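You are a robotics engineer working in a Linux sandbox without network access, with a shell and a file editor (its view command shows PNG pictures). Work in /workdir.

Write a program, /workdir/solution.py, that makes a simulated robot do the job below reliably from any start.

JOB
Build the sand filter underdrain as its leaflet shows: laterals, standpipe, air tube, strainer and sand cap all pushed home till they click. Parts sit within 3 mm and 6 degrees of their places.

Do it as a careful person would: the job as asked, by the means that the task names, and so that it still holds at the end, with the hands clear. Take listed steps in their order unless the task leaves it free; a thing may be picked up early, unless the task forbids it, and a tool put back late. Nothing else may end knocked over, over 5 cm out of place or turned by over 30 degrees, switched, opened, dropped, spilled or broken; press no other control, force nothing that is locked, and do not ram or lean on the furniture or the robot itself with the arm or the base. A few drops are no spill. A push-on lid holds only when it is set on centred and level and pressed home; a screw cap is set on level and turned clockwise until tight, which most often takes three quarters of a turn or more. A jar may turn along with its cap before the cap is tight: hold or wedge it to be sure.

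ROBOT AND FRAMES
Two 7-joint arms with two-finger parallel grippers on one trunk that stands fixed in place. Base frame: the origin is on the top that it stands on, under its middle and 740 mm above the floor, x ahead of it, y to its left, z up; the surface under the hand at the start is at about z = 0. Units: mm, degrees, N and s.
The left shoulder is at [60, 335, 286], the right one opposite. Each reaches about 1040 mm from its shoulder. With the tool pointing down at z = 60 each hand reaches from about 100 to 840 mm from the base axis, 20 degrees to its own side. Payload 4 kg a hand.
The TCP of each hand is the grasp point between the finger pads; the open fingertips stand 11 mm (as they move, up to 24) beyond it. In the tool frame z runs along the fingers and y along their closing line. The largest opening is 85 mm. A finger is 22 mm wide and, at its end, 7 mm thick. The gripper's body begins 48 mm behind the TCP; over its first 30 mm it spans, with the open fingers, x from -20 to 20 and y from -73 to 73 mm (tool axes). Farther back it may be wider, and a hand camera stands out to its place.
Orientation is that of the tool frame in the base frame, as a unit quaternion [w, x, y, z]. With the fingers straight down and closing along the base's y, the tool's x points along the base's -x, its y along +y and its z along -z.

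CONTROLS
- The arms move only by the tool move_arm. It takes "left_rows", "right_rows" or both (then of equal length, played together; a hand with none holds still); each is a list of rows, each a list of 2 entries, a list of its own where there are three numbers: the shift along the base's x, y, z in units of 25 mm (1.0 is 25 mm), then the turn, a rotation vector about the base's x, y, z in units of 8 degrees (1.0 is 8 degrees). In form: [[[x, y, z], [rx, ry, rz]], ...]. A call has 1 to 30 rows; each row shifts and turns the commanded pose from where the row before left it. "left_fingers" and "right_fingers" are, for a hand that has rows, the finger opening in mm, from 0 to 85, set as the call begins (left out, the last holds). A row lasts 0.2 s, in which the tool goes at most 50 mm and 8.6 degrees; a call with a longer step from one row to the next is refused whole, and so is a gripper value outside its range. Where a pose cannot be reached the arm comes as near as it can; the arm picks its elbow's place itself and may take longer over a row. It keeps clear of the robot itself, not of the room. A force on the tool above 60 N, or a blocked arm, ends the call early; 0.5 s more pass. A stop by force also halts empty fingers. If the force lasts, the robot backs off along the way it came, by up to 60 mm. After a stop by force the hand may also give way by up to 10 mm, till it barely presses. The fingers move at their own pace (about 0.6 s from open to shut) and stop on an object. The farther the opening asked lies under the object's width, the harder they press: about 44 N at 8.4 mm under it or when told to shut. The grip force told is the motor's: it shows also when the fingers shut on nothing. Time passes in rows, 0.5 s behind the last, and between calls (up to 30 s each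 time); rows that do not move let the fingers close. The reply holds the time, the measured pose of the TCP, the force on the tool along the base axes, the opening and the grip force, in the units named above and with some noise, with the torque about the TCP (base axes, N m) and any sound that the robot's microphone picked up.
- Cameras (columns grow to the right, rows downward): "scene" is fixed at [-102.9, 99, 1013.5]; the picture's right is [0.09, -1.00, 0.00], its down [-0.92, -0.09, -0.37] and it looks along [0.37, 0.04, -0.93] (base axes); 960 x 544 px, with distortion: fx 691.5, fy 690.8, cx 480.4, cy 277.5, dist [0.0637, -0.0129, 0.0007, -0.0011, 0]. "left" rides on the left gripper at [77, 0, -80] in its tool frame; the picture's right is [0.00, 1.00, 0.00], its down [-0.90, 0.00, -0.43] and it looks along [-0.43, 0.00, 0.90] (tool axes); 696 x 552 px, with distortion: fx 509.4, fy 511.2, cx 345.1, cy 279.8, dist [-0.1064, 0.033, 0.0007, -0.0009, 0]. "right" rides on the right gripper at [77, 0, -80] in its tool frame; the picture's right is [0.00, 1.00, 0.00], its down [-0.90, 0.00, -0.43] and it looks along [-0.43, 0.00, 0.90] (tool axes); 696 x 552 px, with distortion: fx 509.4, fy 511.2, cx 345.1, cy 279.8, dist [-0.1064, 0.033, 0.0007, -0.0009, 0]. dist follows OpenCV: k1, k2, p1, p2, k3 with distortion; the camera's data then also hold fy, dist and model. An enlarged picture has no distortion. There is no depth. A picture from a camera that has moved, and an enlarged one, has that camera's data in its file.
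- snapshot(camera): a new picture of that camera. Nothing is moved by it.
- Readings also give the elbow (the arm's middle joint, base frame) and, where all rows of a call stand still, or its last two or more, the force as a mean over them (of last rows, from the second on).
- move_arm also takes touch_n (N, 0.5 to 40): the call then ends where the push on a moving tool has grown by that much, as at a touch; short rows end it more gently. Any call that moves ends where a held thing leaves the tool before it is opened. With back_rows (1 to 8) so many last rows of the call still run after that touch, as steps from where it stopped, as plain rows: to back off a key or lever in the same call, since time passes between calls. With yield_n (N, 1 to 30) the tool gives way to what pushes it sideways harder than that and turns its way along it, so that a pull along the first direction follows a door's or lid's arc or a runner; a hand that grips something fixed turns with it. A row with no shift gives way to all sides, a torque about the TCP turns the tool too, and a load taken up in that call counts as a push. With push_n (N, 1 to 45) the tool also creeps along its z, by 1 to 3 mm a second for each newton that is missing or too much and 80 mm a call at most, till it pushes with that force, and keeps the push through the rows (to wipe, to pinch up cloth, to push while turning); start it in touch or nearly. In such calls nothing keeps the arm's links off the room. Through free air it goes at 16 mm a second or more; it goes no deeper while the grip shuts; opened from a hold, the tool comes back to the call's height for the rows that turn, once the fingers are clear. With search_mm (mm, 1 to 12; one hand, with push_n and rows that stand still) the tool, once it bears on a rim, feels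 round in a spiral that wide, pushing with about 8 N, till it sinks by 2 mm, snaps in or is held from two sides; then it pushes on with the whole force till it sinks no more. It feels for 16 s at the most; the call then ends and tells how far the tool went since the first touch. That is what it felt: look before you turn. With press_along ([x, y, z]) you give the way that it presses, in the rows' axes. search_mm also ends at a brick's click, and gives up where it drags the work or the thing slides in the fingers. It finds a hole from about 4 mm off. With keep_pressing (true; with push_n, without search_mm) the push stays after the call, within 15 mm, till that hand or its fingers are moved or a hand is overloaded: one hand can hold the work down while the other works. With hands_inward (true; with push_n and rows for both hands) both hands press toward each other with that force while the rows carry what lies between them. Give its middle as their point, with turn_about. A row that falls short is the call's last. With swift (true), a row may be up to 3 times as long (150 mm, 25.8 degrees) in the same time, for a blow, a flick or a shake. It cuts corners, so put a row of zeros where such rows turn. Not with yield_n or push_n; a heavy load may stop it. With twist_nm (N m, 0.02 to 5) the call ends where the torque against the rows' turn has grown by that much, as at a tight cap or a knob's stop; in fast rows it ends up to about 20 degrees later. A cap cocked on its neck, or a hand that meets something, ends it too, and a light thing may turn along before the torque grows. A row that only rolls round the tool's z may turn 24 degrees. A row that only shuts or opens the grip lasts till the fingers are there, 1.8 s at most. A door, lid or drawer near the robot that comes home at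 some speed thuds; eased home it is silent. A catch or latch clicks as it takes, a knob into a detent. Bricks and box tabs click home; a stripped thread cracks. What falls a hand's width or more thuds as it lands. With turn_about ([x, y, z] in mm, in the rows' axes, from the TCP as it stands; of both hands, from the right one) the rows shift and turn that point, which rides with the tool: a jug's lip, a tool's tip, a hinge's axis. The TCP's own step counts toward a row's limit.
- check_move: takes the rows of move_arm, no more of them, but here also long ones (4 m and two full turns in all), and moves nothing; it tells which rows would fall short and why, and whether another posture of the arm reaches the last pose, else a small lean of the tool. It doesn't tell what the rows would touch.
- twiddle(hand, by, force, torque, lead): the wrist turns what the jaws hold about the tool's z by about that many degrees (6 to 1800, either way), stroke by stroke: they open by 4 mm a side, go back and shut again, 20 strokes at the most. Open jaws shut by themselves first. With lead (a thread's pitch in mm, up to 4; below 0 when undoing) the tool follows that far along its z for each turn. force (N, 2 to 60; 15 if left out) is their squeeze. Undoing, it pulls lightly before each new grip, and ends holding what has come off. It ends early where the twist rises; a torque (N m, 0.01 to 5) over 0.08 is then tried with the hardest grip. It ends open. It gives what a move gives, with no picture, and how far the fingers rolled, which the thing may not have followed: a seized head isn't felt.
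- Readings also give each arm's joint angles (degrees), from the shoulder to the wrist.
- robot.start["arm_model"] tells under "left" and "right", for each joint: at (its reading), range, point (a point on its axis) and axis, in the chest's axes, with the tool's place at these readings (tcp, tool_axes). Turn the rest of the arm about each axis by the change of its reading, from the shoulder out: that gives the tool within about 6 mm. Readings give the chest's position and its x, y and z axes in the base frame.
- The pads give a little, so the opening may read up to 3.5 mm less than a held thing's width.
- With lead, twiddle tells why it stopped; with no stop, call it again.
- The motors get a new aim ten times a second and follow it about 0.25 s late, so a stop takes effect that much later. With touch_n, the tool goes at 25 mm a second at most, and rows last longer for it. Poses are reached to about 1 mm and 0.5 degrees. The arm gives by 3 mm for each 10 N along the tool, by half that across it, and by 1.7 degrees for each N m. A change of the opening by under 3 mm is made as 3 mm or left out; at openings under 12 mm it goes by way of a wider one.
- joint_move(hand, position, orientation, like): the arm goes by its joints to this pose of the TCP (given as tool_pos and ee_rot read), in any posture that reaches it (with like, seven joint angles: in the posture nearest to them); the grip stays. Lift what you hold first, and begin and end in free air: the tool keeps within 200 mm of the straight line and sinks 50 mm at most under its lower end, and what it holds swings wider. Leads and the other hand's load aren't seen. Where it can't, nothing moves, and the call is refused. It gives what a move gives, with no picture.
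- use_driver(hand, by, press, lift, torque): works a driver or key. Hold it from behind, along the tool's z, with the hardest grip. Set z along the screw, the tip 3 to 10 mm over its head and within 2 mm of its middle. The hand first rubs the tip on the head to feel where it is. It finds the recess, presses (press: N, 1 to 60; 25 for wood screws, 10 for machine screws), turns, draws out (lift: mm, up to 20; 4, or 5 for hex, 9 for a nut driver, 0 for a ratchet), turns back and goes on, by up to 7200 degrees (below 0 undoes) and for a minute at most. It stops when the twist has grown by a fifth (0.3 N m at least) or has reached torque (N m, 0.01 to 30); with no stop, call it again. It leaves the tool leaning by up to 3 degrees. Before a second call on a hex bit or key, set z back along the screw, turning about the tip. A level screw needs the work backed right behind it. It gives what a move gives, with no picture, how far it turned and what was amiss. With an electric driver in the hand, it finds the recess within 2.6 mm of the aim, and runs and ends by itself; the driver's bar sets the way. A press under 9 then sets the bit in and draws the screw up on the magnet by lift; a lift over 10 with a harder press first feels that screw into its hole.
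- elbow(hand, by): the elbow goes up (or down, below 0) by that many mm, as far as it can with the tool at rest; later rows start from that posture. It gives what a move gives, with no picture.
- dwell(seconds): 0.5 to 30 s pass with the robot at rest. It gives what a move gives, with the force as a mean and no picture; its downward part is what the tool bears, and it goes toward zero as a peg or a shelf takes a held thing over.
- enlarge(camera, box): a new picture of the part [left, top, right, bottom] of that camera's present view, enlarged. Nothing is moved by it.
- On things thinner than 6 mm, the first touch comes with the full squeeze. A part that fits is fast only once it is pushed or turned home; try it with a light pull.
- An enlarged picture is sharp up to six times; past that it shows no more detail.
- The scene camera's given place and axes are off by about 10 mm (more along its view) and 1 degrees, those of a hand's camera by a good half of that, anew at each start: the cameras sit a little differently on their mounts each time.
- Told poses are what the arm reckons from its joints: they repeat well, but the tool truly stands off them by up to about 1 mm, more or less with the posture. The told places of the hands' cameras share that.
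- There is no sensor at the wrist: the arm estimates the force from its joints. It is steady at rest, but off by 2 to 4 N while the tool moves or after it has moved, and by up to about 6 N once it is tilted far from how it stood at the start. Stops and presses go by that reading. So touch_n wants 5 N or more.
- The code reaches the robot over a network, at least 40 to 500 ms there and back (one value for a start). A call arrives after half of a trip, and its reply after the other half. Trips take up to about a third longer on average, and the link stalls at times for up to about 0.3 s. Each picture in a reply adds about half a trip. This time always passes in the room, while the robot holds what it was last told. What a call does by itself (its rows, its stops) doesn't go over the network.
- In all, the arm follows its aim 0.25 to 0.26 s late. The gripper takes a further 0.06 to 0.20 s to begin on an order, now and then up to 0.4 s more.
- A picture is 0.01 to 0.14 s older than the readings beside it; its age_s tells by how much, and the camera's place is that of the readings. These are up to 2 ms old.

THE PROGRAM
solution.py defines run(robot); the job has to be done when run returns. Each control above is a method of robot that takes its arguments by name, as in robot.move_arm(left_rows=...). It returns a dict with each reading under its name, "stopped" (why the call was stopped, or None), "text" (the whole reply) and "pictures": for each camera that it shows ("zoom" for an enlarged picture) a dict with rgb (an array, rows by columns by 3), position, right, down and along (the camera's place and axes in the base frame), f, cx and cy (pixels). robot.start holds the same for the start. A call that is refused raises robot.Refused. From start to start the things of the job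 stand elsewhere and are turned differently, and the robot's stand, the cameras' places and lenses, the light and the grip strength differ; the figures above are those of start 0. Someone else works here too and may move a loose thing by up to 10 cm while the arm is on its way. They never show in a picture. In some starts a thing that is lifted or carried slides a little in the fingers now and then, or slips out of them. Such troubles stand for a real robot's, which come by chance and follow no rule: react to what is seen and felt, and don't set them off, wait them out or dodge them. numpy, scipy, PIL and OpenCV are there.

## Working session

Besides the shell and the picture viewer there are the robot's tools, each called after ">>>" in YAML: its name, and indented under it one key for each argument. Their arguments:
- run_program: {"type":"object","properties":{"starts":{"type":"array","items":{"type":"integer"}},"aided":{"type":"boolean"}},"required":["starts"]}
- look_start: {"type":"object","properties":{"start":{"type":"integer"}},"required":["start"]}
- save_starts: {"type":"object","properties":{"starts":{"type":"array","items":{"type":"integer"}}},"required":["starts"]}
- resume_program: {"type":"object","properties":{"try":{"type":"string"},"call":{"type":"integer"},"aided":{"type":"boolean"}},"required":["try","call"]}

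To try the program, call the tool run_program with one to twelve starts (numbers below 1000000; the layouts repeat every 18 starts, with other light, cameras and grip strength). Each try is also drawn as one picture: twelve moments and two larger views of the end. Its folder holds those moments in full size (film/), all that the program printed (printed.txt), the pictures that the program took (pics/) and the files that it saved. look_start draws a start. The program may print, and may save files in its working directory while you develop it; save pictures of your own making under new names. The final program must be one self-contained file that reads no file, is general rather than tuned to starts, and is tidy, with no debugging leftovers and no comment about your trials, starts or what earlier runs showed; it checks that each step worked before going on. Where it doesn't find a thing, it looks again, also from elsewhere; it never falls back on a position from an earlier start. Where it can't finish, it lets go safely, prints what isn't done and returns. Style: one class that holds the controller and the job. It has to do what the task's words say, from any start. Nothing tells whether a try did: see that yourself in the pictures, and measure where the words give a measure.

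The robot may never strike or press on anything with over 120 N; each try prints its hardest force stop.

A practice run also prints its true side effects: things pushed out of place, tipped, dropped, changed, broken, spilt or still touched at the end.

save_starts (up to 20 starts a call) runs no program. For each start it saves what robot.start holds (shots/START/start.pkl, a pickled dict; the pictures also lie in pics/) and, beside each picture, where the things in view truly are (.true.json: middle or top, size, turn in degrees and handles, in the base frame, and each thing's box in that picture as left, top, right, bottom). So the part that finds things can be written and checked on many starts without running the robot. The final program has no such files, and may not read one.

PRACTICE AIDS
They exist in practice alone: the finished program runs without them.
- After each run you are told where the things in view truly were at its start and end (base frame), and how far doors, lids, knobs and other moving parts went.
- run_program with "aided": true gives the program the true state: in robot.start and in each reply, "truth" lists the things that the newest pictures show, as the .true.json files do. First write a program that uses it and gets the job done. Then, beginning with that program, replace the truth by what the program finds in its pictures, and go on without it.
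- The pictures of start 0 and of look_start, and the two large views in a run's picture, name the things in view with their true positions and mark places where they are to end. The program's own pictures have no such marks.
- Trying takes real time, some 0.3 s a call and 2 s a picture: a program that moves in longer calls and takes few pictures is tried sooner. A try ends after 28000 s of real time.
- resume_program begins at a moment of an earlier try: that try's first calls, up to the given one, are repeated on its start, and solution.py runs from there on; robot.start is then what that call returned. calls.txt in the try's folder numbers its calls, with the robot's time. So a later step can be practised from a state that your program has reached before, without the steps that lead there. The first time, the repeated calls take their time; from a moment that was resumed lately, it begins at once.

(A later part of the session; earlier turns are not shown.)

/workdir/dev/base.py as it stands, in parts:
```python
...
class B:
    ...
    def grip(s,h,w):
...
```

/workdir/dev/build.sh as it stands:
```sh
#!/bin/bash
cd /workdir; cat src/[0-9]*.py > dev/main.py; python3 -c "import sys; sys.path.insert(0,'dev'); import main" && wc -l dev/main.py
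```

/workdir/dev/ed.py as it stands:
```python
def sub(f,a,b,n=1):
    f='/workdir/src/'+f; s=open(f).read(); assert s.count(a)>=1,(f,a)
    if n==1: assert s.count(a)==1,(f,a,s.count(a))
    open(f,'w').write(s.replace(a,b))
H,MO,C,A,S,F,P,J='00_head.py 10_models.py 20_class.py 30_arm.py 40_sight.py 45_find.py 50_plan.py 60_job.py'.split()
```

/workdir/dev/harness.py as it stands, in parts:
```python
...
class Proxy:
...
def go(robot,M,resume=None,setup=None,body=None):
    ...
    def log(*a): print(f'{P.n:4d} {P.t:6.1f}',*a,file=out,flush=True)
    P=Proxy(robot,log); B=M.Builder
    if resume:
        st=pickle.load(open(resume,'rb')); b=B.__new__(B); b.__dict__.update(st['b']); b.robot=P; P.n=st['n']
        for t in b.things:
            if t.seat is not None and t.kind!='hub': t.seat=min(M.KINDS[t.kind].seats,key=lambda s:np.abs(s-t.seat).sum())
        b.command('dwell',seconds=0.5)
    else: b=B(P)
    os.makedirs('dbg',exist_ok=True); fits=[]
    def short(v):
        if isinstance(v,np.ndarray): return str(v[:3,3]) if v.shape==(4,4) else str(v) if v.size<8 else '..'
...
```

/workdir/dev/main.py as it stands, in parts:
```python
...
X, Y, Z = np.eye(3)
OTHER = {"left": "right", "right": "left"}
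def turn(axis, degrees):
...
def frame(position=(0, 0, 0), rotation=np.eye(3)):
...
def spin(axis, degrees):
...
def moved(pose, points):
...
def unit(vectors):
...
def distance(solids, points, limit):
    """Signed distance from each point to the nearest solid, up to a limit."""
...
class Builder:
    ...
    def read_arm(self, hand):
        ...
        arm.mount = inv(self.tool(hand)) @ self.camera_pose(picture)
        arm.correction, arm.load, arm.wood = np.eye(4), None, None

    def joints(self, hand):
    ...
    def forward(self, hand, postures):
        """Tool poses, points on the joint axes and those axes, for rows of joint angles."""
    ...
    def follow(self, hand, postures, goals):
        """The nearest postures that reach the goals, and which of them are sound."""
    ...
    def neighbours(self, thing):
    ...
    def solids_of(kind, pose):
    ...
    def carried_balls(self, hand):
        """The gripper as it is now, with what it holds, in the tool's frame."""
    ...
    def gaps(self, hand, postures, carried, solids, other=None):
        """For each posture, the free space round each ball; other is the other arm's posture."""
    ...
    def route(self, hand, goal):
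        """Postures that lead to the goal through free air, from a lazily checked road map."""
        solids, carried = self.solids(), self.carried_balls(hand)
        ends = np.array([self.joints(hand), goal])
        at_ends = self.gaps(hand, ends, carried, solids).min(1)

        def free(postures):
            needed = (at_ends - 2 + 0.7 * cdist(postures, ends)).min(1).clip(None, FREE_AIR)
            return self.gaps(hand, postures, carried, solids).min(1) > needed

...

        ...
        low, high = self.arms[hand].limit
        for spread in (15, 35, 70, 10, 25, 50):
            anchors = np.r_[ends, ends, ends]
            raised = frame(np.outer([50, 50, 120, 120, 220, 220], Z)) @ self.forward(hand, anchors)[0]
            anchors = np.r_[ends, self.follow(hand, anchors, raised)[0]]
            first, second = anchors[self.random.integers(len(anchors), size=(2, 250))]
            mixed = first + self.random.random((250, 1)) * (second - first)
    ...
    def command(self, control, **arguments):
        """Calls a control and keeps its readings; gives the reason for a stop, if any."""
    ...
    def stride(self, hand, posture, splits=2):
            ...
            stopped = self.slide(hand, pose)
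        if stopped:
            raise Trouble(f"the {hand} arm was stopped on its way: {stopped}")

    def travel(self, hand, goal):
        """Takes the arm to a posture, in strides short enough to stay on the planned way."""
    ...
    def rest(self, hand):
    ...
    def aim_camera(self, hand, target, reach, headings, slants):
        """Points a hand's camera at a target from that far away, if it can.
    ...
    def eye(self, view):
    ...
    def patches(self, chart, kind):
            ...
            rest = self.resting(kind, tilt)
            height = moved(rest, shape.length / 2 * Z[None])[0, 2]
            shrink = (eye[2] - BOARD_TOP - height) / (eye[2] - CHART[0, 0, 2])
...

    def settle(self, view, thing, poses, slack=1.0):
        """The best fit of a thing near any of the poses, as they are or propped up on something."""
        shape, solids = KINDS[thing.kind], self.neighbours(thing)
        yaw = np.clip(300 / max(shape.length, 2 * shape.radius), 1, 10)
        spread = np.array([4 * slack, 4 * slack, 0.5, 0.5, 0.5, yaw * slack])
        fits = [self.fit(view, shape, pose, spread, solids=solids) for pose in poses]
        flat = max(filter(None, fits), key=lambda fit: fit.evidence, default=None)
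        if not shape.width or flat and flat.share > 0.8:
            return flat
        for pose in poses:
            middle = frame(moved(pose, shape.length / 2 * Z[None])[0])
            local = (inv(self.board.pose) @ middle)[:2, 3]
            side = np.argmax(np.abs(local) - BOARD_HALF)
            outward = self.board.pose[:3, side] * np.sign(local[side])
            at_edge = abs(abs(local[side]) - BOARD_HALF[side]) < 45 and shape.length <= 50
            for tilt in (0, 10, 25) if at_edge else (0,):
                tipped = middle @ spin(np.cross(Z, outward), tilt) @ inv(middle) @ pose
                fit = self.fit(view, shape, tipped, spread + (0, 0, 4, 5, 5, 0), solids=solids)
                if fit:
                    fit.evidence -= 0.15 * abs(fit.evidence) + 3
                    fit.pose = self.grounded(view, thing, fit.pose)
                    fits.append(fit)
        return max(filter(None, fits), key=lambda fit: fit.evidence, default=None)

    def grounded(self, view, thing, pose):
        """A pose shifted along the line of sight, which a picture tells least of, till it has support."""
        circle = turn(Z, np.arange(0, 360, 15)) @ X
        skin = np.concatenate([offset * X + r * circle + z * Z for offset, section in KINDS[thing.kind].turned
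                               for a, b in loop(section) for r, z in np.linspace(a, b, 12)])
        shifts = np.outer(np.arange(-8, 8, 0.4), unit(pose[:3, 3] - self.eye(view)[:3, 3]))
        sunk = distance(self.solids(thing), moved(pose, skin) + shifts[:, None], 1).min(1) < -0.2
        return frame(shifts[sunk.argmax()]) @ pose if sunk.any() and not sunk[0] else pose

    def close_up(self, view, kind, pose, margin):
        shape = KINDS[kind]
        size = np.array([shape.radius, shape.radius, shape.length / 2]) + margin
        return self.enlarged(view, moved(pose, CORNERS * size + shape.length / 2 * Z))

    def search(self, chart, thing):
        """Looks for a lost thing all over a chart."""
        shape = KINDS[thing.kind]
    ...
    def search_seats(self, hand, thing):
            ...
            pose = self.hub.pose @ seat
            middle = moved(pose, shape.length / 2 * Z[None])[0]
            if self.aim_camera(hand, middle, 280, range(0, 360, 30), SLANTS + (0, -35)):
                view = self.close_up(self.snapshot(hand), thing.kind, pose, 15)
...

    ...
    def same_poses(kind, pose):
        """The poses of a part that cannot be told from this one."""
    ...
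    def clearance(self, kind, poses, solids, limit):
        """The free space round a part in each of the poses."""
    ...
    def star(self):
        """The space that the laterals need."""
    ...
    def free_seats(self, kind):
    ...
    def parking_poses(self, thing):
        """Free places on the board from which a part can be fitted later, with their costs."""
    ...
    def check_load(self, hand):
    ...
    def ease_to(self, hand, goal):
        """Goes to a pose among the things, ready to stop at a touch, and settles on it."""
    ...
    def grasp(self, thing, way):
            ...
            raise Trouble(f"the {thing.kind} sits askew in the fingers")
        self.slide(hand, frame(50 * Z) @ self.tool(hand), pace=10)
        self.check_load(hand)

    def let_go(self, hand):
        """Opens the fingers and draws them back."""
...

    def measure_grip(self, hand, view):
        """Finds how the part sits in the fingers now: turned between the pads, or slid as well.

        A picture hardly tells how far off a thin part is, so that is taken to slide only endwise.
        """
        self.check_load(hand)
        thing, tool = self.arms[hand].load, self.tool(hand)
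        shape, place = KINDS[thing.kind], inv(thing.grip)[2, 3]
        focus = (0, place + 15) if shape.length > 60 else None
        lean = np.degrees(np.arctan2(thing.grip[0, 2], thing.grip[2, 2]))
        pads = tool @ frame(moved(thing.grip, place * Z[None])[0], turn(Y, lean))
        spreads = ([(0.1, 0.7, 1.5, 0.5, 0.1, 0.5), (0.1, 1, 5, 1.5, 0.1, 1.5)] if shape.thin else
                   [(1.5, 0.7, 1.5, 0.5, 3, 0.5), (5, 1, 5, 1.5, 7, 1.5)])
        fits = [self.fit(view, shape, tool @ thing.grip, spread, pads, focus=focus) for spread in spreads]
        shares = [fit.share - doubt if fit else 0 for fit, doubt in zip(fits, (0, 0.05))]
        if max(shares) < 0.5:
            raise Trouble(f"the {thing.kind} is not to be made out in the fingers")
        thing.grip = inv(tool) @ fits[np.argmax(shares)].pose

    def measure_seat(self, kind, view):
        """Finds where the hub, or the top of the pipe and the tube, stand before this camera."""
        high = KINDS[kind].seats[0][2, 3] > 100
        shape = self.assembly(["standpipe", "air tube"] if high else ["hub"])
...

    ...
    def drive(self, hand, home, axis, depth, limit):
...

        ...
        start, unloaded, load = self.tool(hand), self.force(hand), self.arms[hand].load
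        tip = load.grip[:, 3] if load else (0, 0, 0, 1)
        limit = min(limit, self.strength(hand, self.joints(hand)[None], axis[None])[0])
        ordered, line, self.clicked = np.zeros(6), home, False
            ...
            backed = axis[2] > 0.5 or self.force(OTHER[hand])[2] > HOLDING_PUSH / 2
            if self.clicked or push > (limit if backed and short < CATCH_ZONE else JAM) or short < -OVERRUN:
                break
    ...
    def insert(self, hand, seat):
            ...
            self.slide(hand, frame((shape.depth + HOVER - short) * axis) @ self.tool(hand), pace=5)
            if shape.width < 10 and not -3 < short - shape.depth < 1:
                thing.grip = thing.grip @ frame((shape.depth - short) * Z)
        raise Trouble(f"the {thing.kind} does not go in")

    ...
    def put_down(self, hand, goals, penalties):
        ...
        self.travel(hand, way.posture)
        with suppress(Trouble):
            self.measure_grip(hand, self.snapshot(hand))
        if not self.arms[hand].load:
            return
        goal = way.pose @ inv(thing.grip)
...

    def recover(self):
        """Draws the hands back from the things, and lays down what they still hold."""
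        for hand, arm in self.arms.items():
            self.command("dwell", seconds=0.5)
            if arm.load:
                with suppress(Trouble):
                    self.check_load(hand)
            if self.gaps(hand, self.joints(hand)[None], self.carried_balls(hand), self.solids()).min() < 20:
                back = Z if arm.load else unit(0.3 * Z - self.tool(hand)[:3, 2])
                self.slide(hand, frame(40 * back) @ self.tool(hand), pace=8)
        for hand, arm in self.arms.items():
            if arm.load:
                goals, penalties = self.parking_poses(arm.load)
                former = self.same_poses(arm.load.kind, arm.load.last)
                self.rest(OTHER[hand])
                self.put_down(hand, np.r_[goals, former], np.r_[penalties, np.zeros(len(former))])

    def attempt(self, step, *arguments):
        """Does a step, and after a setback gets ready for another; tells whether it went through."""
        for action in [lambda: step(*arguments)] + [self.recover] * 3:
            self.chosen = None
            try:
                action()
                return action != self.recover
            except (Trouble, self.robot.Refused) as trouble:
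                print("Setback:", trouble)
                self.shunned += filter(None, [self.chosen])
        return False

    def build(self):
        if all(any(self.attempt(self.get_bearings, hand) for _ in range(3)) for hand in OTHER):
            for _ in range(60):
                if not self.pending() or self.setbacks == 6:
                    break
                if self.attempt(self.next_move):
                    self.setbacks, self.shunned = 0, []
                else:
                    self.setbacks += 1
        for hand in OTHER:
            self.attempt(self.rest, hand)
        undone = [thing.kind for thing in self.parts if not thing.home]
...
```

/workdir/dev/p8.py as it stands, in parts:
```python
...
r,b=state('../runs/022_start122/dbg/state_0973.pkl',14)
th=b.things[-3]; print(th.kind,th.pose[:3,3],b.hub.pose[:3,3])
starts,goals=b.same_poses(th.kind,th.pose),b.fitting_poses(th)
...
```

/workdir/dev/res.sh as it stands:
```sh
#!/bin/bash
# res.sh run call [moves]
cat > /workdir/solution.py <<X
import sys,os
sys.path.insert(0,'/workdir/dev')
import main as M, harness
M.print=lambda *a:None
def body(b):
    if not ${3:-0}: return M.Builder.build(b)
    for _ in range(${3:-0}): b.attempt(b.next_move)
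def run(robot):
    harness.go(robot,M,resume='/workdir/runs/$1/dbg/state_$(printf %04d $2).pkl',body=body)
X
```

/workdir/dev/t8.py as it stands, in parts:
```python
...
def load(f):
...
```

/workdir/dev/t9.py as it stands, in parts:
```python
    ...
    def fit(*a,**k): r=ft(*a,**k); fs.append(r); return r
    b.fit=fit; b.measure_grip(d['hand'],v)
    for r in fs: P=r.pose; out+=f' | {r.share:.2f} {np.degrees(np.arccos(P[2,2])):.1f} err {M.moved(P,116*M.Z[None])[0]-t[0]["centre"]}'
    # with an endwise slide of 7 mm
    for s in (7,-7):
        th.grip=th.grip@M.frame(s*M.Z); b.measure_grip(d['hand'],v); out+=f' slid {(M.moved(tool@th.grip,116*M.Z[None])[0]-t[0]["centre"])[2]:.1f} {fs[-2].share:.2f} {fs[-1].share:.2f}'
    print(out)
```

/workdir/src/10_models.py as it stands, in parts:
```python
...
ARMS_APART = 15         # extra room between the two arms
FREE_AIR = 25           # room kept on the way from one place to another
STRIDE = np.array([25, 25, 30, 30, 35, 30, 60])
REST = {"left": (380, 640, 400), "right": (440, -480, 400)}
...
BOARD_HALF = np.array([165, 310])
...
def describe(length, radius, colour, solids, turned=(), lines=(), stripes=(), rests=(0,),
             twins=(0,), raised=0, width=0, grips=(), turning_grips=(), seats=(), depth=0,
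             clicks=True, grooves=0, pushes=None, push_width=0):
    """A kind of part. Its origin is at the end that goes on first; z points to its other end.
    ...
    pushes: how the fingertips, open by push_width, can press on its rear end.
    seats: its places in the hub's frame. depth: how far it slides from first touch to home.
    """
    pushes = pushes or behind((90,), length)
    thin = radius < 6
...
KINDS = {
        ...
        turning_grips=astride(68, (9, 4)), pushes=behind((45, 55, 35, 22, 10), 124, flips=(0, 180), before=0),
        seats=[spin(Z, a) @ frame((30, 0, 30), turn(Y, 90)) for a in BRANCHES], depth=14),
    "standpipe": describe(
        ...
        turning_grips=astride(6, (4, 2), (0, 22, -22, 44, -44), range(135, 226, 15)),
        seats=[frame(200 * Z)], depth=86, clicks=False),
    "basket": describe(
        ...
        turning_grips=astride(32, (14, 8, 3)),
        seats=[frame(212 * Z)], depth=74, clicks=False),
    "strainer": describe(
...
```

```bash
cd /workdir/dev; python3 - <<'E'
from ed import *
sub(J,'''        focus = (0, place + 15) if shape.length > 60 else None
''','''        focus = (0, 15) if shape.thin else (0, place + 15) if shape.length > 60 else None
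''')
sub(J,'[(0.1, 0.7, 1.5, 0.5, 0.1, 0.5), (0.1, 1, 5, 1.5, 0.1, 1.5)]','[(0.1, 0.7, 1.5, 0.3, 0.1, 0.3), (0.1, 1, 5, 0.5, 0.1, 0.3)]')
E
cd ..; bash dev/build.sh; cd dev; python3 t9.py; sed -i 's/for s in (7,-7)/for s in (3,-3,12,-12)/' t9.py; python3 t9.py | cut -d'|' -f3 | cut -c36-
```

```text
1575 dev/main.py
022_start1120737 true tilt 0 prior 0.5 err [1.16 0.21 0.07] | 0.93 0.4 err [ 1.03 -0.21 -1.8 ] | 0.93 0.4 err [ 1.04 -0.19 -1.82] slid -1.8 0.79 0.93 slid -1.8 0.50 0.93
022_start1130694 true tilt 0 prior 0.1 err [ 0.61 -0.54  0.29] | 0.87 0.1 err [ 0.59 -0.58 -1.3 ] | 0.87 0.1 err [ 0.58 -0.6  -1.32] slid -1.3 0.77 0.87 slid -6.8 0.54 0.55
022_start1140694 true tilt 3 prior 0.8 err [ 2.53 -1.65  3.21] | 0.80 0.7 err [ 2.4  -1.85  2.46] | 0.80 0.7 err [ 2.45 -1.78  2.47] slid 2.4 0.72 0.80 slid 2.4 0.44 0.81
022_start1140699 true tilt 0 prior 0.5 err [ 0.19 -0.96 -0.68] | 0.80 0.5 err [ 0.31 -0.78 -0.78] | 0.80 0.5 err [ 0.32 -0.77 -0.78] slid 4.4 0.73 0.73 slid -0.9 0.80 0.80
022_start1160722 true tilt 0 prior 0.2 err [-0.01  0.1  -0.44] | 0.87 0.3 err [ 0.16  0.73 -0.91] | 0.87 0.2 err [ 0.19  0.81 -0.93] slid -1.0 0.73 0.87 slid -1.0 0.49 0.87
022_start1180627 true tilt 0 prior 0.6 err [0.64 0.21 0.55] | 0.92 0.6 err [ 0.68  0.32 -0.43] | 0.92 0.6 err [ 0.67  0.3  -0.44] slid -0.5 0.83 0.94 slid -0.5 0.62 0.94
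022_start1180632 true tilt 0 prior 0.3 err [ 0.83 -0.56  0.21] | 0.97 0.3 err [ 0.83 -0.54  0.24] | 0.97 0.3 err [ 0.85 -0.49  0.24] slid 0.2 0.79 0.97 slid -9.0 0.62 0.62
022_start1190630 true tilt 0 prior 0.5 err [0.72 0.3  0.84] | 0.83 0.6 err [ 0.3  -0.5  -1.19] | 0.83 0.6 err [ 0.34 -0.43 -1.22] slid -1.2 0.72 0.83 slid -8.6 0.58 0.59
022_start1200740 true tilt 0 prior 0.4 err [ 0.34 -0.34 -1.2 ] | 0.92 0.5 err [ 0.34 -0.33 -2.18] | 0.92 0.5 err [ 0.32 -0.4  -2.19] slid 2.1 0.73 0.73 slid -2.1 0.92 0.92
022_start1210650 true tilt 0 prior 0.2 err [ 0.38  0.39 -0.55] | 0.90 0.2 err [ 0.47  0.67 -0.  ] | 0.90 0.2 err [0.45 0.62 0.  ] slid 0.0 0.82 0.91 slid -0.1 0.54 0.90
022_start1220692 true tilt 0 prior 0.3 err [0.86 0.87 1.34] | 0.87 0.4 err [ 0.61 -0.03  0.11] | 0.87 0.4 err [0.64 0.07 0.09] slid 0.1 0.71 0.87 slid -0.0 0.64 0.88
022_start1220848 true tilt 0 prior 0.2 err [0.34 0.14 0.79] | 0.87 0.3 err [ 0.19 -0.57  0.09] | 0.87 0.3 err [ 0.21 -0.47  0.08] slid 0.0 0.70 0.87 slid -0.0 0.60 0.87
022_start1250665 true tilt 0 prior 0.1 err [ 0.5  -0.97  0.06] | 0.81 0.1 err [ 0.41 -1.14 -0.64] | 0.81 0.1 err [ 0.44 -1.09 -0.64] slid -0.7 0.68 0.80 slid -0.7 0.47 0.80
lid -1.8 0.93 0.93 slid -1.8 0.93 0.93 slid 8.2 0.78 0.79 slid -1.8 0.93 0.93
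lid -1.3 0.87 0.87 slid -1.4 0.87 0.87 slid 10.2 0.80 0.77 slid -1.4 0.88 0.88
lid 2.5 0.80 0.80 slid 2.4 0.80 0.80 slid 12.5 0.76 0.76 slid 2.3 0.81 0.81
lid -0.8 0.80 0.80 slid -0.9 0.80 0.80 slid 9.2 0.76 0.77 slid -1.0 0.81 0.81
lid -0.9 0.88 0.87 slid -0.9 0.53 0.87 slid 10.2 0.75 0.75 slid -1.0 0.87 0.87
lid -0.4 0.92 0.94 slid -0.5 0.94 0.94 slid 8.9 0.82 0.82 slid -0.5 0.92 0.92
lid 0.3 0.97 0.97 slid 0.3 0.78 0.97 slid 11.7 0.79 0.79 slid 0.3 0.97 0.97
lid -1.2 0.83 0.84 slid -1.3 0.84 0.84 slid 9.3 0.72 0.73 slid -1.4 0.85 0.84
lid -2.1 0.91 0.91 slid -2.1 0.92 0.92 slid 6.6 0.73 0.73 slid -2.1 0.92 0.92
 0.0 0.91 0.91 slid -0.1 0.91 0.90 slid 10.1 0.82 0.82 slid -0.1 0.91 0.91
 0.1 0.87 0.88 slid -0.0 0.88 0.88 slid 9.2 0.71 0.72 slid -0.1 0.88 0.88
lid 0.1 0.87 0.87 slid -0.0 0.87 0.87 slid 11.4 0.75 0.72 slid -0.1 0.88 0.88
lid -0.6 0.81 0.82 slid -0.7 0.82 0.81 slid 9.1 0.70 0.68 slid -0.8 0.82 0.81
```

```bash
cd /workdir/dev; python3 - <<'E'
from ed import *
s=open('/workdir/src/'+J).read()
a=s.index('    def measure_grip('); b=s.index('    def measure_seat(')
s=s[:a]+'''    def measure_grip(self, hand, view):
        """Finds how the part sits in the fingers now: turned between the pads, or slid as well.

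        A picture hardly tells how far off a thin part is, so that is taken to slide only endwise.
        """
        self.check_load(hand)
        thing, tool = self.arms[hand].load, self.tool(hand)
        shape, place = KINDS[thing.kind], inv(thing.grip)[2, 3]
        lean = np.degrees(np.arctan2(thing.grip[0, 2], thing.grip[2, 2]))
        pads = tool @ frame(moved(thing.grip, place * Z[None])[0], turn(Y, lean))
        focus = (0, place + 15) if shape.length > 60 else None
        guesses = [(0, (1.5, 0.7, 1.5, 0.5, 3, 0.5)), (0, (5, 1, 5, 1.5, 7, 1.5))]
        if shape.thin:
            focus, guesses = (0, 15), [(s, (0.1, 0.7, 2, 0.3, 0.1, 0.3)) for s in (0, -5, 5, -10, 10)]
        fits = [self.fit(view, shape, tool @ thing.grip @ frame(slide * Z), spread, pads, focus=focus)
                for slide, spread in guesses]
        shares = [fit.share - 0.05 * (k > 0) if fit else 0 for k, fit in enumerate(fits)]
        if max(shares) < 0.5:
            raise Trouble(f"the {thing.kind} is not to be made out in the fingers")
        thing.grip = inv(tool) @ fits[np.argmax(shares)].pose

'''+s[b:]
open('/workdir/src/'+J,'w').write(s)
E
cd ..; bash dev/build.sh; cd dev; sed -i 's/for s in (3,-3,12,-12)/for s in (3,-3,7,-7,12,-12)/; s/for r in fs: P/for r in fs[:1]: P/; s/ {fs\[-2\].share:.2f} {fs\[-1\].share:.2f}//' t9.py; python3 t9.py | cut -d'|' -f2
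```

```text
1577 dev/main.py
 0.93 0.4 err [ 1.04 -0.17 -1.81] slid -1.8 slid -1.8 slid -1.8 slid -1.8 slid -1.8 slid -1.9
 0.87 0.1 err [ 0.59 -0.58 -1.31] slid -1.3 slid -1.4 slid -1.5 slid -1.5 slid -1.5 slid -1.6
 0.80 0.7 err [ 2.41 -1.85  2.48] slid 2.4 slid 2.4 slid 2.3 slid 2.3 slid 12.4 slid 2.2
 0.80 0.5 err [ 0.31 -0.78 -0.78] slid -0.8 slid -0.9 slid 13.6 slid 13.7 slid 25.2 slid 13.6
 0.87 0.3 err [ 0.16  0.73 -0.91] slid -1.0 slid -1.0 slid -1.0 slid -1.1 slid -1.1 slid -1.2
 0.92 0.6 err [ 0.68  0.33 -0.44] slid -0.5 slid -0.5 slid -0.5 slid -0.6 slid -0.6 slid -0.6
 0.97 0.3 err [ 0.83 -0.54  0.24] slid 0.3 slid 0.3 slid 0.3 slid 0.3 slid 0.3 slid 0.3
 0.83 0.6 err [ 0.3 -0.5 -1.2] slid -1.2 slid -1.3 slid -1.4 slid -1.4 slid -1.4 slid -1.5
 0.92 0.5 err [ 0.34 -0.32 -2.18] slid -2.1 slid -2.1 slid -2.1 slid -2.1 slid -2.0 slid -2.0
 0.91 0.2 err [0.47 0.68 0.  ] slid 0.0 slid -0.1 slid -0.1 slid -0.1 slid -0.1 slid -0.1
 0.87 0.4 err [ 0.61 -0.03  0.1 ] slid 0.1 slid -0.0 slid -0.1 slid -0.1 slid -0.2 slid -0.2
 0.87 0.3 err [ 0.19 -0.57  0.08] slid 0.1 slid -0.0 slid -0.1 slid -0.1 slid -0.2 slid -0.2
 0.81 0.1 err [ 0.41 -1.14 -0.64] slid -0.6 slid -0.7 slid -0.7 slid -0.8 slid -0.8 slid -0.8
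```

```bash
cd /workdir/dev; python3 - <<'E'
from ed import *
sub(J,'for s in (0, -5, 5, -10, 10)]','for s in (0, -5, 5, -10)]')
# catch zone by kind
sub(MO,'''             clicks=True, grooves=0,''','''             catch=CATCH_ZONE, clicks=True, grooves=0,''')
sub(MO,'''depth: how far it slides from first touch to home.
''','''depth: how far it slides from first touch to home.
    catch: this near home, what stops it in the fingers is the end of its seat and not a jam.
''')
sub(MO,'for a in BRANCHES], depth=14),','for a in BRANCHES], depth=14, catch=3.5),')
sub(MO,'depth=86, clicks=False','depth=86, catch=2.5, clicks=False')
sub(MO,'depth=74, clicks=False','depth=74, catch=2.5, clicks=False')
sub(J,'''        tip = load.grip[:, 3] if load else (0, 0, 0, 1)
''','''        tip, catch = (load.grip[:, 3], KINDS[load.kind].catch) if load else ((0, 0, 0, 1), CATCH_ZONE)
''')
sub(J,'limit if backed and short < CATCH_ZONE else JAM','limit if backed and short < catch else JAM')
sub(J,'''            self.check_load(hand)
            if self.clicked or short < (CATCH_ZONE if shape.clicks else 2.5):
                return
''','''            if self.clicked:
                return
            self.check_load(hand)
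            if short < shape.catch and not shape.thin:
                return
''')
sub(J,'''            if shape.width < 10 and not -3 < short - shape.depth < 1:
                thing.grip = thing.grip @ frame((shape.depth - short) * Z)
''','''            late = shape.depth - 1.5 - short    # where it met the rim tells how far off the tip is
            if shape.thin and 2.5 < abs(late) < 8:
                ray = (thing.grip - self.arms[hand].mount)[:3, 3]
                thing.grip = frame(ray * late / (ray @ thing.grip[:3, 2])) @ thing.grip
''')
# settle
s=open('/workdir/src/'+F).read()
a=s.index('    def settle('); b=s.index('    def close_up(')
s=s[:a]+'''    def settle(self, view, thing, poses, slack=1.0):
        """The best fit of a thing near any of the poses, as they are or propped up on something."""
        shape, solids = KINDS[thing.kind], self.neighbours(thing)
        yaw = np.clip(300 / max(shape.length, 2 * shape.radius), 1, 10)
        spread = np.array([4 * slack, 4 * slack, 0.5, 0.5, 0.5, yaw * slack])
        fits = list(filter(None, [self.fit(view, shape, pose, spread, solids=solids) for pose in poses]))
        for good_enough, guesses in ((0.8, self.tipped), (0.6, self.propped)) if shape.width else ():
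            if fits and max(fits, key=lambda fit: fit.evidence).share > good_enough:
                break
            for guess in (guess for pose in poses for guess in guesses(view, thing, pose)):
                fit = self.fit(view, shape, guess, spread + (0, 0, 4, 5, 5, 0), solids=solids)
                if fit:
                    fit.evidence -= 0.15 * abs(fit.evidence) + 3
                    fit.pose = self.grounded(view, thing, fit.pose, 8)
                    fits.append(fit)
        return max(fits, key=lambda fit: fit.evidence, default=None)

    def tipped(self, _, thing, pose):
        """A pose as it is and, for a small part near the board's edge, tipped over that."""
        middle = frame(self.middle(thing.kind, pose))
        local = (inv(self.board.pose) @ middle)[:2, 3]
        side = np.argmax(np.abs(local) - BOARD_HALF)
        outward = self.board.pose[:3, side] * np.sign(local[side])
        at_edge = abs(abs(local[side]) - BOARD_HALF[side]) < 45 and KINDS[thing.kind].length <= 50
        return middle @ spin(np.cross(Z, outward), [0, 10, 25] if at_edge else [0]) @ inv(middle) @ pose

    def propped(self, view, thing, pose):
        """Poses that look like this one: lying on other things, or hanging in a side socket."""
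        middle = frame(self.middle(thing.kind, pose))
        lying = abs(pose[2, 2]) < 0.7
        for axis in [unit(np.cross(Z, pose[:3, 2]))] if lying else (X, Y):
            for tilted in middle @ spin(axis, [0, -12, 12, -25, 25]) @ inv(middle) @ pose:
                yield self.grounded(view, thing, tilted, 70)
        for seat in self.free_seats(thing.kind) if thing.kind == "lateral" else ():
            hanging = self.hub.last @ seat @ frame(5 * Z, turn(Y, 6))
            if norm((hanging - pose)[:3] @ (0, 0, 0, 1)) < 40:
                yield hanging

    @staticmethod
    def middle(kind, pose):
        return moved(pose, KINDS[kind].length / 2 * Z[None])[0]

    def grounded(self, view, thing, pose, reach):
        """A pose shifted along the line of sight, which a picture tells least of, till it has support."""
        circle = turn(Z, np.arange(0, 360, 15)) @ X
        skin = np.concatenate([offset * X + r * circle + z * Z for offset, section in KINDS[thing.kind].turned
                               for a, b in loop(section) for r, z in np.linspace(a, b, 12)])
        sight = unit(self.middle(thing.kind, pose) - self.eye(view)[:3, 3])
        shifts = np.outer(np.linspace(-reach, reach, 41), sight)
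        sunk = distance(self.solids(thing), moved(pose, skin) + shifts[:, None], 1).min(1) < -0.2
        return frame(shifts[sunk.argmax()]) @ pose if sunk.any() and not sunk[0] else pose

'''+s[b:]
open('/workdir/src/'+F,'w').write(s)
sub(F,'''            middle = moved(pose, shape.length / 2 * Z[None])[0]
            if self.aim_camera(hand, middle, 280,''','''            if self.aim_camera(hand, self.middle(thing.kind, pose), 280,''')
sub(F,'height = moved(rest, shape.length / 2 * Z[None])[0, 2]','height = self.middle(kind, rest)[2]')
sub(F,'norm((hanging - pose)[:3] @ (0, 0, 0, 1)) < 40','norm((hanging - pose)[:3, 3]) < 40')
# pull out of a socket before lifting
sub(J,'''        self.slide(hand, frame(50 * Z) @ self.tool(hand), pace=10)
        self.check_load(hand)
''','''        if self.in_socket(hand):
            self.ease_to(hand, frame(20 * fit.pose[:3, 2] * (1, 1, 0)) @ self.tool(hand))
        self.slide(hand, frame(50 * Z) @ self.tool(hand), pace=10)
        self.check_load(hand)

    def in_socket(self, hand):
        """Whether the tip of a lateral in the hand is inside the hub."""
        thing = self.arms[hand].load
        tip = (self.tool(hand) @ thing.grip)[None, :3, 3]
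        return thing.kind == "lateral" and distance(self.solids_of("hub", self.hub.pose), tip, 5)[0] < 3
''')
s=open('/workdir/src/'+J).read()
a=s.index('    def recover('); b=s.index('    def build(')
s=s[:a]+'''    def recover(self):
        """Draws the hands back from the things, and lays down what they still hold."""
        for hand, arm in self.arms.items():
            self.command("dwell", seconds=0.5)
            with suppress(Trouble):
                if arm.load and self.check_load(hand) and self.in_socket(hand):
                    self.let_go(hand)
            if self.gaps(hand, self.joints(hand)[None], self.carried_balls(hand), self.solids()).min() < 20:
                back = Z if arm.load else unit(0.3 * Z - self.tool(hand)[:3, 2])
                self.slide(hand, frame(40 * back) @ self.tool(hand), pace=8)
        for hand, arm in self.arms.items():
            if arm.load:
                goals, penalties = self.parking_poses(arm.load)
                former = self.same_poses(arm.load.kind, arm.load.last)
                former = former[self.clearance(arm.load.kind, former, self.star(), 5) > 0]
                self.rest(OTHER[hand])
                self.put_down(hand, np.r_[goals, former], np.r_[penalties, np.zeros(len(former))])

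    def unload(self):
        """The last resort: lowers what a hand holds till it touches something, and lets go."""
        for hand, arm in self.arms.items():
            if arm.load:
                tool = self.tool(hand)
                self.slide(hand, frame(-tool[2, 3] * Z) @ tool, pace=5, touch_n=6)
                self.let_go(hand)

    def attempt(self, step, *arguments):
        """Does a step, and after a setback gets ready for another; tells whether it went through."""
        actions = [lambda: step(*arguments), self.recover, self.recover, self.recover, self.unload]
        for action in actions:
            self.chosen = None
            try:
                action()
                return action is actions[0]
            except (Trouble, ValueError, self.robot.Refused) as trouble:
                print("Setback:", trouble)
                self.shunned += filter(None, [self.chosen])
        return False

'''+s[b:]
s=s.replace('''            with suppress(Trouble):
                if arm.load and self.check_load(hand) and self.in_socket(hand):
                    self.let_go(hand)
''','''            if arm.load:
                with suppress(Trouble):
                    self.check_load(hand)
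            if arm.load and self.in_socket(hand):
                self.let_go(hand)
''')
open('/workdir/src/'+J,'w').write(s)
# route: use the way that the arm has come
sub(A,'''        arm.correction, arm.load, arm.wood = np.eye(4), None, None
''','''        arm.correction, arm.load, arm.wood, arm.trail = np.eye(4), None, None, [self.joints(hand)]
''')
sub(A,'''        """Postures that lead to the goal through free air, from a lazily checked road map."""''',
'''        """Postures that lead to the goal through free air, from a lazily checked road map.

        The map is drawn round the two ends, and also round the way that the arm has come.
        """''')
sub(A,'''        def free(postures):
            needed = (at_ends - 2 + 0.7 * cdist(postures, ends)).min(1).clip(None, FREE_AIR)''','''        def free(postures):
            needed = (at_ends - 2 + 0.7 * cdist(postures, ends)).min(1).clip(None, margin)''')
sub(A,'''        at_ends = self.gaps(hand, ends, carried, solids).min(1)
''','''        at_ends, margin = self.gaps(hand, ends, carried, solids).min(1), FREE_AIR[0]
''')
sub(A,'''        for spread in (15, 35, 70, 10, 25, 50):
            anchors = np.r_[ends, ends, ends]
            raised = frame(np.outer([50, 50, 120, 120, 220, 220], Z)) @ self.forward(hand, anchors)[0]
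            anchors = np.r_[ends, self.follow(hand, anchors, raised)[0]]
''','''        thrice = np.r_[ends, ends, ends]
        raised = frame(np.outer([50, 50, 120, 120, 220, 220], Z)) @ self.forward(hand, thrice)[0]
        landmarks = np.r_[ends, self.follow(hand, thrice, raised)[0]]
        for margin, (spread, memory) in product(FREE_AIR, ROAD_MAPS):
            anchors = np.r_[landmarks, self.arms[hand].trail[-memory:]]
''')
sub(A,'''        if stopped:
            raise Trouble(f"the {hand} arm was stopped on its way: {stopped}")
''','''        if stopped:
            raise Trouble(f"the {hand} arm was stopped on its way: {stopped}")
        self.arms[hand].trail.append(posture)
''')
sub(MO,'''FREE_AIR = 25           # room kept on the way from one place to another
''','''FREE_AIR = (25, 15)     # room kept on the way from one place to another: as a rule, and at least
ROAD_MAPS = [(15, 1), (35, 1), (15, 14), (70, 1), (10, 8), (25, 20), (50, 1)]    # scatter, strides recalled
''')
E
cd ..; bash dev/build.sh; cd dev; cat >> p8.py <<'E'
E
sed -i "s/^th=b.things\[-3\]/for h in OTHER: b.arms[h].trail=[b.joints(h)]\nb.put(b.board,b.board.pose); b.room=STAND+[(b.board.pose@l,s) for l,s in SURROUNDINGS]\nth=b.things[-3]/" p8.py; python3 p8.py
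```

```text
1626 dev/main.py
basket [ 92.1 106.3  26.4] [274.3 110.7   8.8]
left 10 [137.8 175.7 178.3 183.9 185.1]
right 0 []
left [143.9  37.    0.1 130.6  37.4  51.4 168.5] 175.0837491462147
[140.5  36.3   4.4 136.5  44.3  45.1 167.7] [[  0.7   0.1   0.7  52.2]
 [  0.3  -1.   -0.1 102.4]
 [  0.6   0.3  -0.7  83.3]
 [  0.    0.    0.    1. ]]
[18.7 19.1 20.2 23.1 32.  32.5 32.5 33.7] [36 40 39 38 35 29 30 31] 81
[ 87.3   9.3   0.1 102.8  40.6  97.8  52.2] 43.530410516551115
[35.5 40.  40.  40.  40.  40.  40.  40. ] [79  0  2  1  4  5  6  3]
3 4.2550272941589355
3 13.372043371200562
3 11.311657905578613
3 13.954401969909668
3 10.698388814926147
3 13.718059062957764
3 3.1931841373443604
3 4.0362465381622314
```

```bash
cd /workdir/dev; python3 - <<'E'
s=open('harness.py').read()
s=s.replace("        b.command('dwell',seconds=0.5)\n","        b.command('dwell',seconds=0.5)\n        for h,a in b.arms.items(): a.trail=getattr(a,'trail',[b.joints(h)])\n        b.room=M.STAND+[(b.board.pose@l,z) for l,z in M.SURROUNDINGS]\n")
s=s.replace("    P=Proxy(robot,log); B=M.Builder\n","    P=Proxy(robot,log); B=M.Builder\n    M.print=lambda *a:isinstance(a[-1],ValueError) and log('BUG',traceback.format_exc())\n")
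open('harness.py','w').write(s)
E
cd ..; ls runs/022_start3/dbg/state*; bash dev/res.sh 022_start3 547 2
```

```text
runs/022_start3/dbg/state_0046.pkl
runs/022_start3/dbg/state_0087.pkl
runs/022_start3/dbg/state_0122.pkl
runs/022_start3/dbg/state_0188.pkl
runs/022_start3/dbg/state_0255.pkl
runs/022_start3/dbg/state_0283.pkl
runs/022_start3/dbg/state_0349.pkl
runs/022_start3/dbg/state_0417.pkl
runs/022_start3/dbg/state_0497.pkl
runs/022_start3/dbg/state_0547.pkl
runs/022_start3/dbg/state_0577.pkl
runs/022_start3/dbg/state_0641.pkl
runs/022_start3/dbg/state_0720.pkl
runs/022_start3/dbg/state_0798.pkl
runs/022_start3/dbg/state_0903.pkl
runs/022_start3/dbg/state_0995.pkl
runs/022_start3/dbg/state_1062.pkl
runs/022_start3/dbg/state_1125.pkl
runs/022_start3/dbg/state_1188.pkl
runs/022_start3/dbg/state_1251.pkl
runs/022_start3/dbg/state_1314.pkl
```

>>> resume_program:
  try: "022_start3"
  call: 547
  aided: true

```text
start 3: the program ran to its end; ended at 1168 s after 144 calls; force stops 0; side effects: none; picture: runs/026_start3/film.png
truly, at the start (base frame, mm): tube brace middle [414.0, -52.0, 15.0], turned -17.0 degrees; diffuser basket middle [257.0, -147.0, 34.0], turned 69.0 degrees; slotted lateral middle [212.0, 302.0, 27.0], turned 0.0 degrees; slotted lateral middle [264.0, 302.0, 27.0], turned 0.0 degrees; slotted lateral middle [316.0, 302.0, 27.0], turned 0.0 degrees; slotted lateral middle [368.0, 302.0, 27.0], turned 0.0 degrees; slotted lateral middle [420.0, 302.0, 27.0], turned 0.0 degrees; slotted lateral middle [472.0, 302.0, 27.0], turned 0.0 degrees; grey standpipe middle [320.0, -222.0, 31.0], turned -90.0 degrees; air tube middle [489.0, -116.0, 27.0], turned 180.0 degrees; air strainer middle [184.0, 95.0, 17.0], turned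 -140.0 degrees; sand cap middle [232.0, -64.0, 18.0], turned 40.0 degrees; underdrain hub middle [320.0, 60.0, 44.0], turned -90.0 degrees; vacuum head leaflet middle [619.0, 390.0, 133.0], turned -90.0 degrees; underdrain board middle [340.0, 60.0, 14.0], turned -90.0 degrees; underdrain leaflet middle [619.0, -40.0, 133.0], turned -90.0 degrees
truly, at the end (base frame, mm): tube brace middle [396.0, -119.0, 15.0], turned -30.0 degrees; diffuser basket middle [259.0, -143.0, 34.0], turned 69.0 degrees; slotted lateral middle [324.0, 157.0, 39.0], turned 0.0 degrees; slotted lateral middle [243.0, 19.0, 39.0], turned -60.0 degrees; slotted lateral middle [404.0, 111.0, 39.0], turned -60.0 degrees; slotted lateral middle [323.0, -28.0, 39.0], turned -180.0 degrees; slotted lateral middle [403.0, 19.0, 39.0], turned -120.0 degrees; slotted lateral middle [243.0, 111.0, 39.0], turned -120.0 degrees; grey standpipe middle [322.0, -217.0, 31.0], turned -90.0 degrees; air tube middle [491.0, -112.0, 27.0], turned 180.0 degrees; air strainer middle [243.0, 196.0, 17.0], turned -90.0 degrees; sand cap middle [235.0, -59.0, 18.0], turned 40.0 degrees; underdrain hub middle [323.0, 65.0, 44.0], turned -90.0 degrees; underdrain board middle [343.0, 64.0, 14.0], turned -90.0 degrees; underdrain leaflet middle [619.0, -40.0, 133.0], turned -90.0 degrees; vacuum head leaflet middle [619.0, 390.0, 133.0], turned -90.0 degrees
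END t 1168.2
```

```bash
cd /workdir; cut -c1-260 runs/026_start3/log.txt; bash dev/res.sh 022_start3 641 2
```

```text
 548  921.5 ==== next_move
 559  946.0   track 0.84 0.68 0.74 0.78 0.97 0.87 0.82 0.89 0.93 hub [320.8  64.5   9. ] lost ['lateral']
 560  946.0   settle lateral 0.60 0.77 [350.   46.9  27. ] [ 0.9 -0.5  0. ] err [-2.5  0.6 -3.9] tilt 89.0/97
 560  946.0 fit_part lateral
 560  946.0 grasp lateral right cost 73 lean 35 q[ 11  55 -25  75 -10  71 125]
 568  967.9   settle lateral 0.89 0.91 [352.7  46.   39.4] [ 0.9 -0.5 -0.1] err [-0.2 -0.   0. ] tilt 96.9/97
 577  981.3   lifted w 24.4
 588 1000.6   holding F [-6.2  5.2 38.5] at [321.   64.1 102.7] [ 0.  0. -1.] planned [320.8  64.5 103. ]
 588 1000.6 insert right [ 26. -15.  30.]
 590 1001.9   grip [0.74, 0.74] d [ 0.7 -0.2 -0.8  0.   0.7 -0. ] err [-0.7 -0.2  0.3] tilt 90.9/91
 590 1001.9   seat [0.63] d [ 0.3 -0.6  0.1 -0.  -0.1 -0.1] err [-0.9 -0.1  0.1] tilt 0.1/0
 595 1008.4   grip [0.77, 0.77] d [-0.5  0.4  0.4 -0.1 -0.2  0.1] err [-0.3 -0.3  0.5] tilt 89.6/90
 595 1008.4   seat [0.75] d [ 0.8 -0.1  0.8  0.1  0.1  0.2] err [-0.1 -0.2  0.9] tilt 0.1/0
 614 1031.0   drive lateral 330 right CLICK end 0.1/21 str 48 : 14.2/-0(0.7,1) 12.0/-0(0.7,1) 1.3/4(0.5,2) 1.2/7(0.5,1) 1.2/10(0.6,1) 1.1/15(0.5,1) 1.0/16(0.5,2) 0.9/19(0.6,2) 0.2/21(0.9,2) 0.2/2(0.8,2)
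 617 1035.7   STOP move_arm stopped in row 2 (left hand): the held thing left the tool at [321.   63.6 102.8]
 618 1037.9 ==== next_move
 629 1062.7   track 0.92 0.63 0.74 0.79 0.97 0.86 0.81 0.92 0.95 hub [321.5  63.9   9. ] lost []
 629 1062.7 fit_part lateral
 629 1062.7 grasp lateral left cost 202 lean 25 q[-18  35   0 107 -31  51 131]
 641 1087.2   settle lateral 0.75 1.00 [473.6 243.8  27.1] [0. 1. 0.] err [-0.3  0.8  0.6] tilt 89.5/90
 647 1097.5   lifted w 24.4
 662 1130.9   holding F [-5.8 -8.1 37.8] at [321.   64.8 102.5] [-0.  0. -1.] planned [321.5  63.9 103. ]
 662 1130.9 insert left [-26.  15.  30.]
 664 1132.2   grip [0.54, 0.54] d [ 2.6 -1.1 -2.7  0.1  2.  -0.2] err [0.3 0.7 2.5] tilt 92.1/94
 664 1132.2   seat [0.81] d [ 1.4  1.2  0.  -0.1  0.2  0. ] err [0.9 1.1 0. ] tilt 0.2/0
 669 1138.9   grip [0.56, 0.37] d [-0.1  0.  -0.4  0.  -0.1 -0. ] err [ 0.1 -0.1  2.6] tilt 89.8/91
 669 1138.9   seat [0.76] d [ 0.1 -0.1 -0.1  0.1  0.1 -0.3] err [ 0.9  1.  -0.1] tilt 0.3/0
 687 1160.6   drive lateral 150 left CLICK end -0.0/29 str 55 : 14.6/0(0.1,0) 12.8/1(0.1,0) 2.0/6(0.5,3) 1.9/12(0.5,5) 1.7/18(0.5,5) 1.5/21(0.5,5) 1.2/26(0.6,4) 0.0/29(1.0,8) -0.0/4(0.9,5)
 690 1166.0   STOP move_arm stopped in row 3 (right hand): the held thing left the tool at [321.6  65.1 102.6]
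 691 1168.2 END cpu 9 undone ['standpipe', 'air tube', 'brace', 'basket', 'strainer', 'cap']
```

>>> resume_program:
  try: "022_start3"
  call: 641
  aided: true

```text
start 3: the program ran to its end; ended at 1203 s after 53 calls; force stops 0; side effects: none; picture: runs/027_start3/film.png
truly, at the start (base frame, mm): tube brace middle [414.0, -52.0, 15.0], turned -17.0 degrees; diffuser basket middle [257.0, -147.0, 34.0], turned 69.0 degrees; slotted lateral middle [212.0, 302.0, 27.0], turned 0.0 degrees; slotted lateral middle [264.0, 302.0, 27.0], turned 0.0 degrees; slotted lateral middle [316.0, 302.0, 27.0], turned 0.0 degrees; slotted lateral middle [368.0, 302.0, 27.0], turned 0.0 degrees; slotted lateral middle [420.0, 302.0, 27.0], turned 0.0 degrees; slotted lateral middle [472.0, 302.0, 27.0], turned 0.0 degrees; grey standpipe middle [320.0, -222.0, 31.0], turned -90.0 degrees; air tube middle [489.0, -116.0, 27.0], turned 180.0 degrees; air strainer middle [184.0, 95.0, 17.0], turned -140.0 degrees; sand cap middle [232.0, -64.0, 18.0], turned 40.0 degrees; underdrain hub middle [320.0, 60.0, 44.0], turned -90.0 degrees; vacuum head leaflet middle [619.0, 390.0, 133.0], turned -90.0 degrees; underdrain board middle [340.0, 60.0, 14.0], turned -90.0 degrees; underdrain leaflet middle [619.0, -40.0, 133.0], turned -90.0 degrees
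truly, at the end (base frame, mm): tube brace middle [421.0, -97.0, 15.0], turned -1.0 degrees; diffuser basket middle [258.0, -143.0, 34.0], turned 69.0 degrees; slotted lateral middle [309.0, 156.0, 39.0], turned 8.0 degrees; slotted lateral middle [249.0, 7.0, 39.0], turned -52.0 degrees; slotted lateral middle [395.0, 121.0, 39.0], turned -52.0 degrees; slotted lateral middle [335.0, -27.0, 39.0], turned -172.0 degrees; slotted lateral middle [425.0, 46.0, 22.0], turned 36.0 degrees; slotted lateral middle [474.0, 306.0, 27.0], turned 0.0 degrees; grey standpipe middle [321.0, -218.0, 31.0], turned -90.0 degrees; air tube middle [490.0, -112.0, 27.0], turned 180.0 degrees; air strainer middle [241.0, 195.0, 17.0], turned -90.0 degrees; sand cap middle [401.0, 194.0, 18.0], turned 81.0 degrees; underdrain hub middle [322.0, 64.0, 44.0], turned -82.0 degrees; underdrain board middle [342.0, 64.0, 14.0], turned -90.0 degrees; vacuum head leaflet middle [619.0, 390.0, 133.0], turned -90.0 degrees; underdrain leaflet middle [619.0, -40.0, 133.0], turned -90.0 degrees
truly, parts that move: kitchen scale tare button slides from 0 (shut) to 2 (open) mm: -0 at the start, -0 to -0 on the way, -0 at the end
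END t 1202.7
```

```bash
cd /workdir; cut -c1-260 runs/027_start3/log.txt; ls runs/027_start3/dbg
```

```text
 642 1105.1 ==== next_move
 648 1115.5   settle lateral 0.55 1.00 [360.   44.9  79.9] [ 0.7 -0.5 -0.5] err [-2.1  2.2 -4.3] tilt 120.2/125
 648 1115.5   track 0.66 0.83 0.98 0.74 0.87 0.79 0.90 hub [331.9  54.    9. ] lost []
 648 1115.5 park brace
 648 1115.5 grasp brace left cost 95 lean 50 q[ 27  56   0  71 -38  74 -50]
 654 1132.2   settle brace 0.78 1.00 [ 400.7 -108.5    9.3] [-0.  0.  1.] err [-0.   1.5  0.3] tilt 0.0/0
 660 1143.0   lifted w 39.2
 660 1143.0 put_down left .. ..
 663 1146.5   grip [0.86, 0.87] d [ 0.   0.2 -0.1 -0.1 -0.2  0. ] err [0.  1.  0.2] tilt 0.0/0
 667 1154.2 ==== next_move
 673 1161.7   settle lateral 0.70 1.00 [363.4  42.1  91.4] [ 0.7 -0.4 -0.6] err [-2.1  2.1  0.9] tilt 127.2/125
 673 1161.7   track 0.69 0.78 0.97 0.83 0.84 0.90 0.88 hub [333.8  52.7   9. ] lost []
 673 1161.7 park cap
 673 1161.7 grasp cap left cost 33 lean 90 q[  66   31    0  107    0   42 -146]
 679 1179.1   settle cap 0.68 0.63 [233.7 -58.7   8.8] [-0.  0.  1.] err [ 0.7  1.3 -0.2] tilt 0.2/0
 685 1189.1   lifted w 39.6
 685 1189.1 put_down left .. ..
 690 1195.4   grip [0.94, 0.94] d [ 0.4  0.8 -0.4  0.   0.  -0. ] err [-0.5  1.1 -0.1] tilt 0.1/0
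 694 1202.7 END cpu 17 undone ['lateral', 'lateral', 'standpipe', 'air tube', 'brace', 'basket', 'strainer', 'cap']
0648_settle_lateral.jpg
0648_track.jpg
0654_settle_brace.jpg
0663.pkl
0673_settle_lateral.jpg
0673_track.jpg
0679_settle_cap.jpg
0690.pkl
state_0642.pkl
state_0667.pkl
```

View /workdir/runs/026_start3/dbg/0669_align.jpg

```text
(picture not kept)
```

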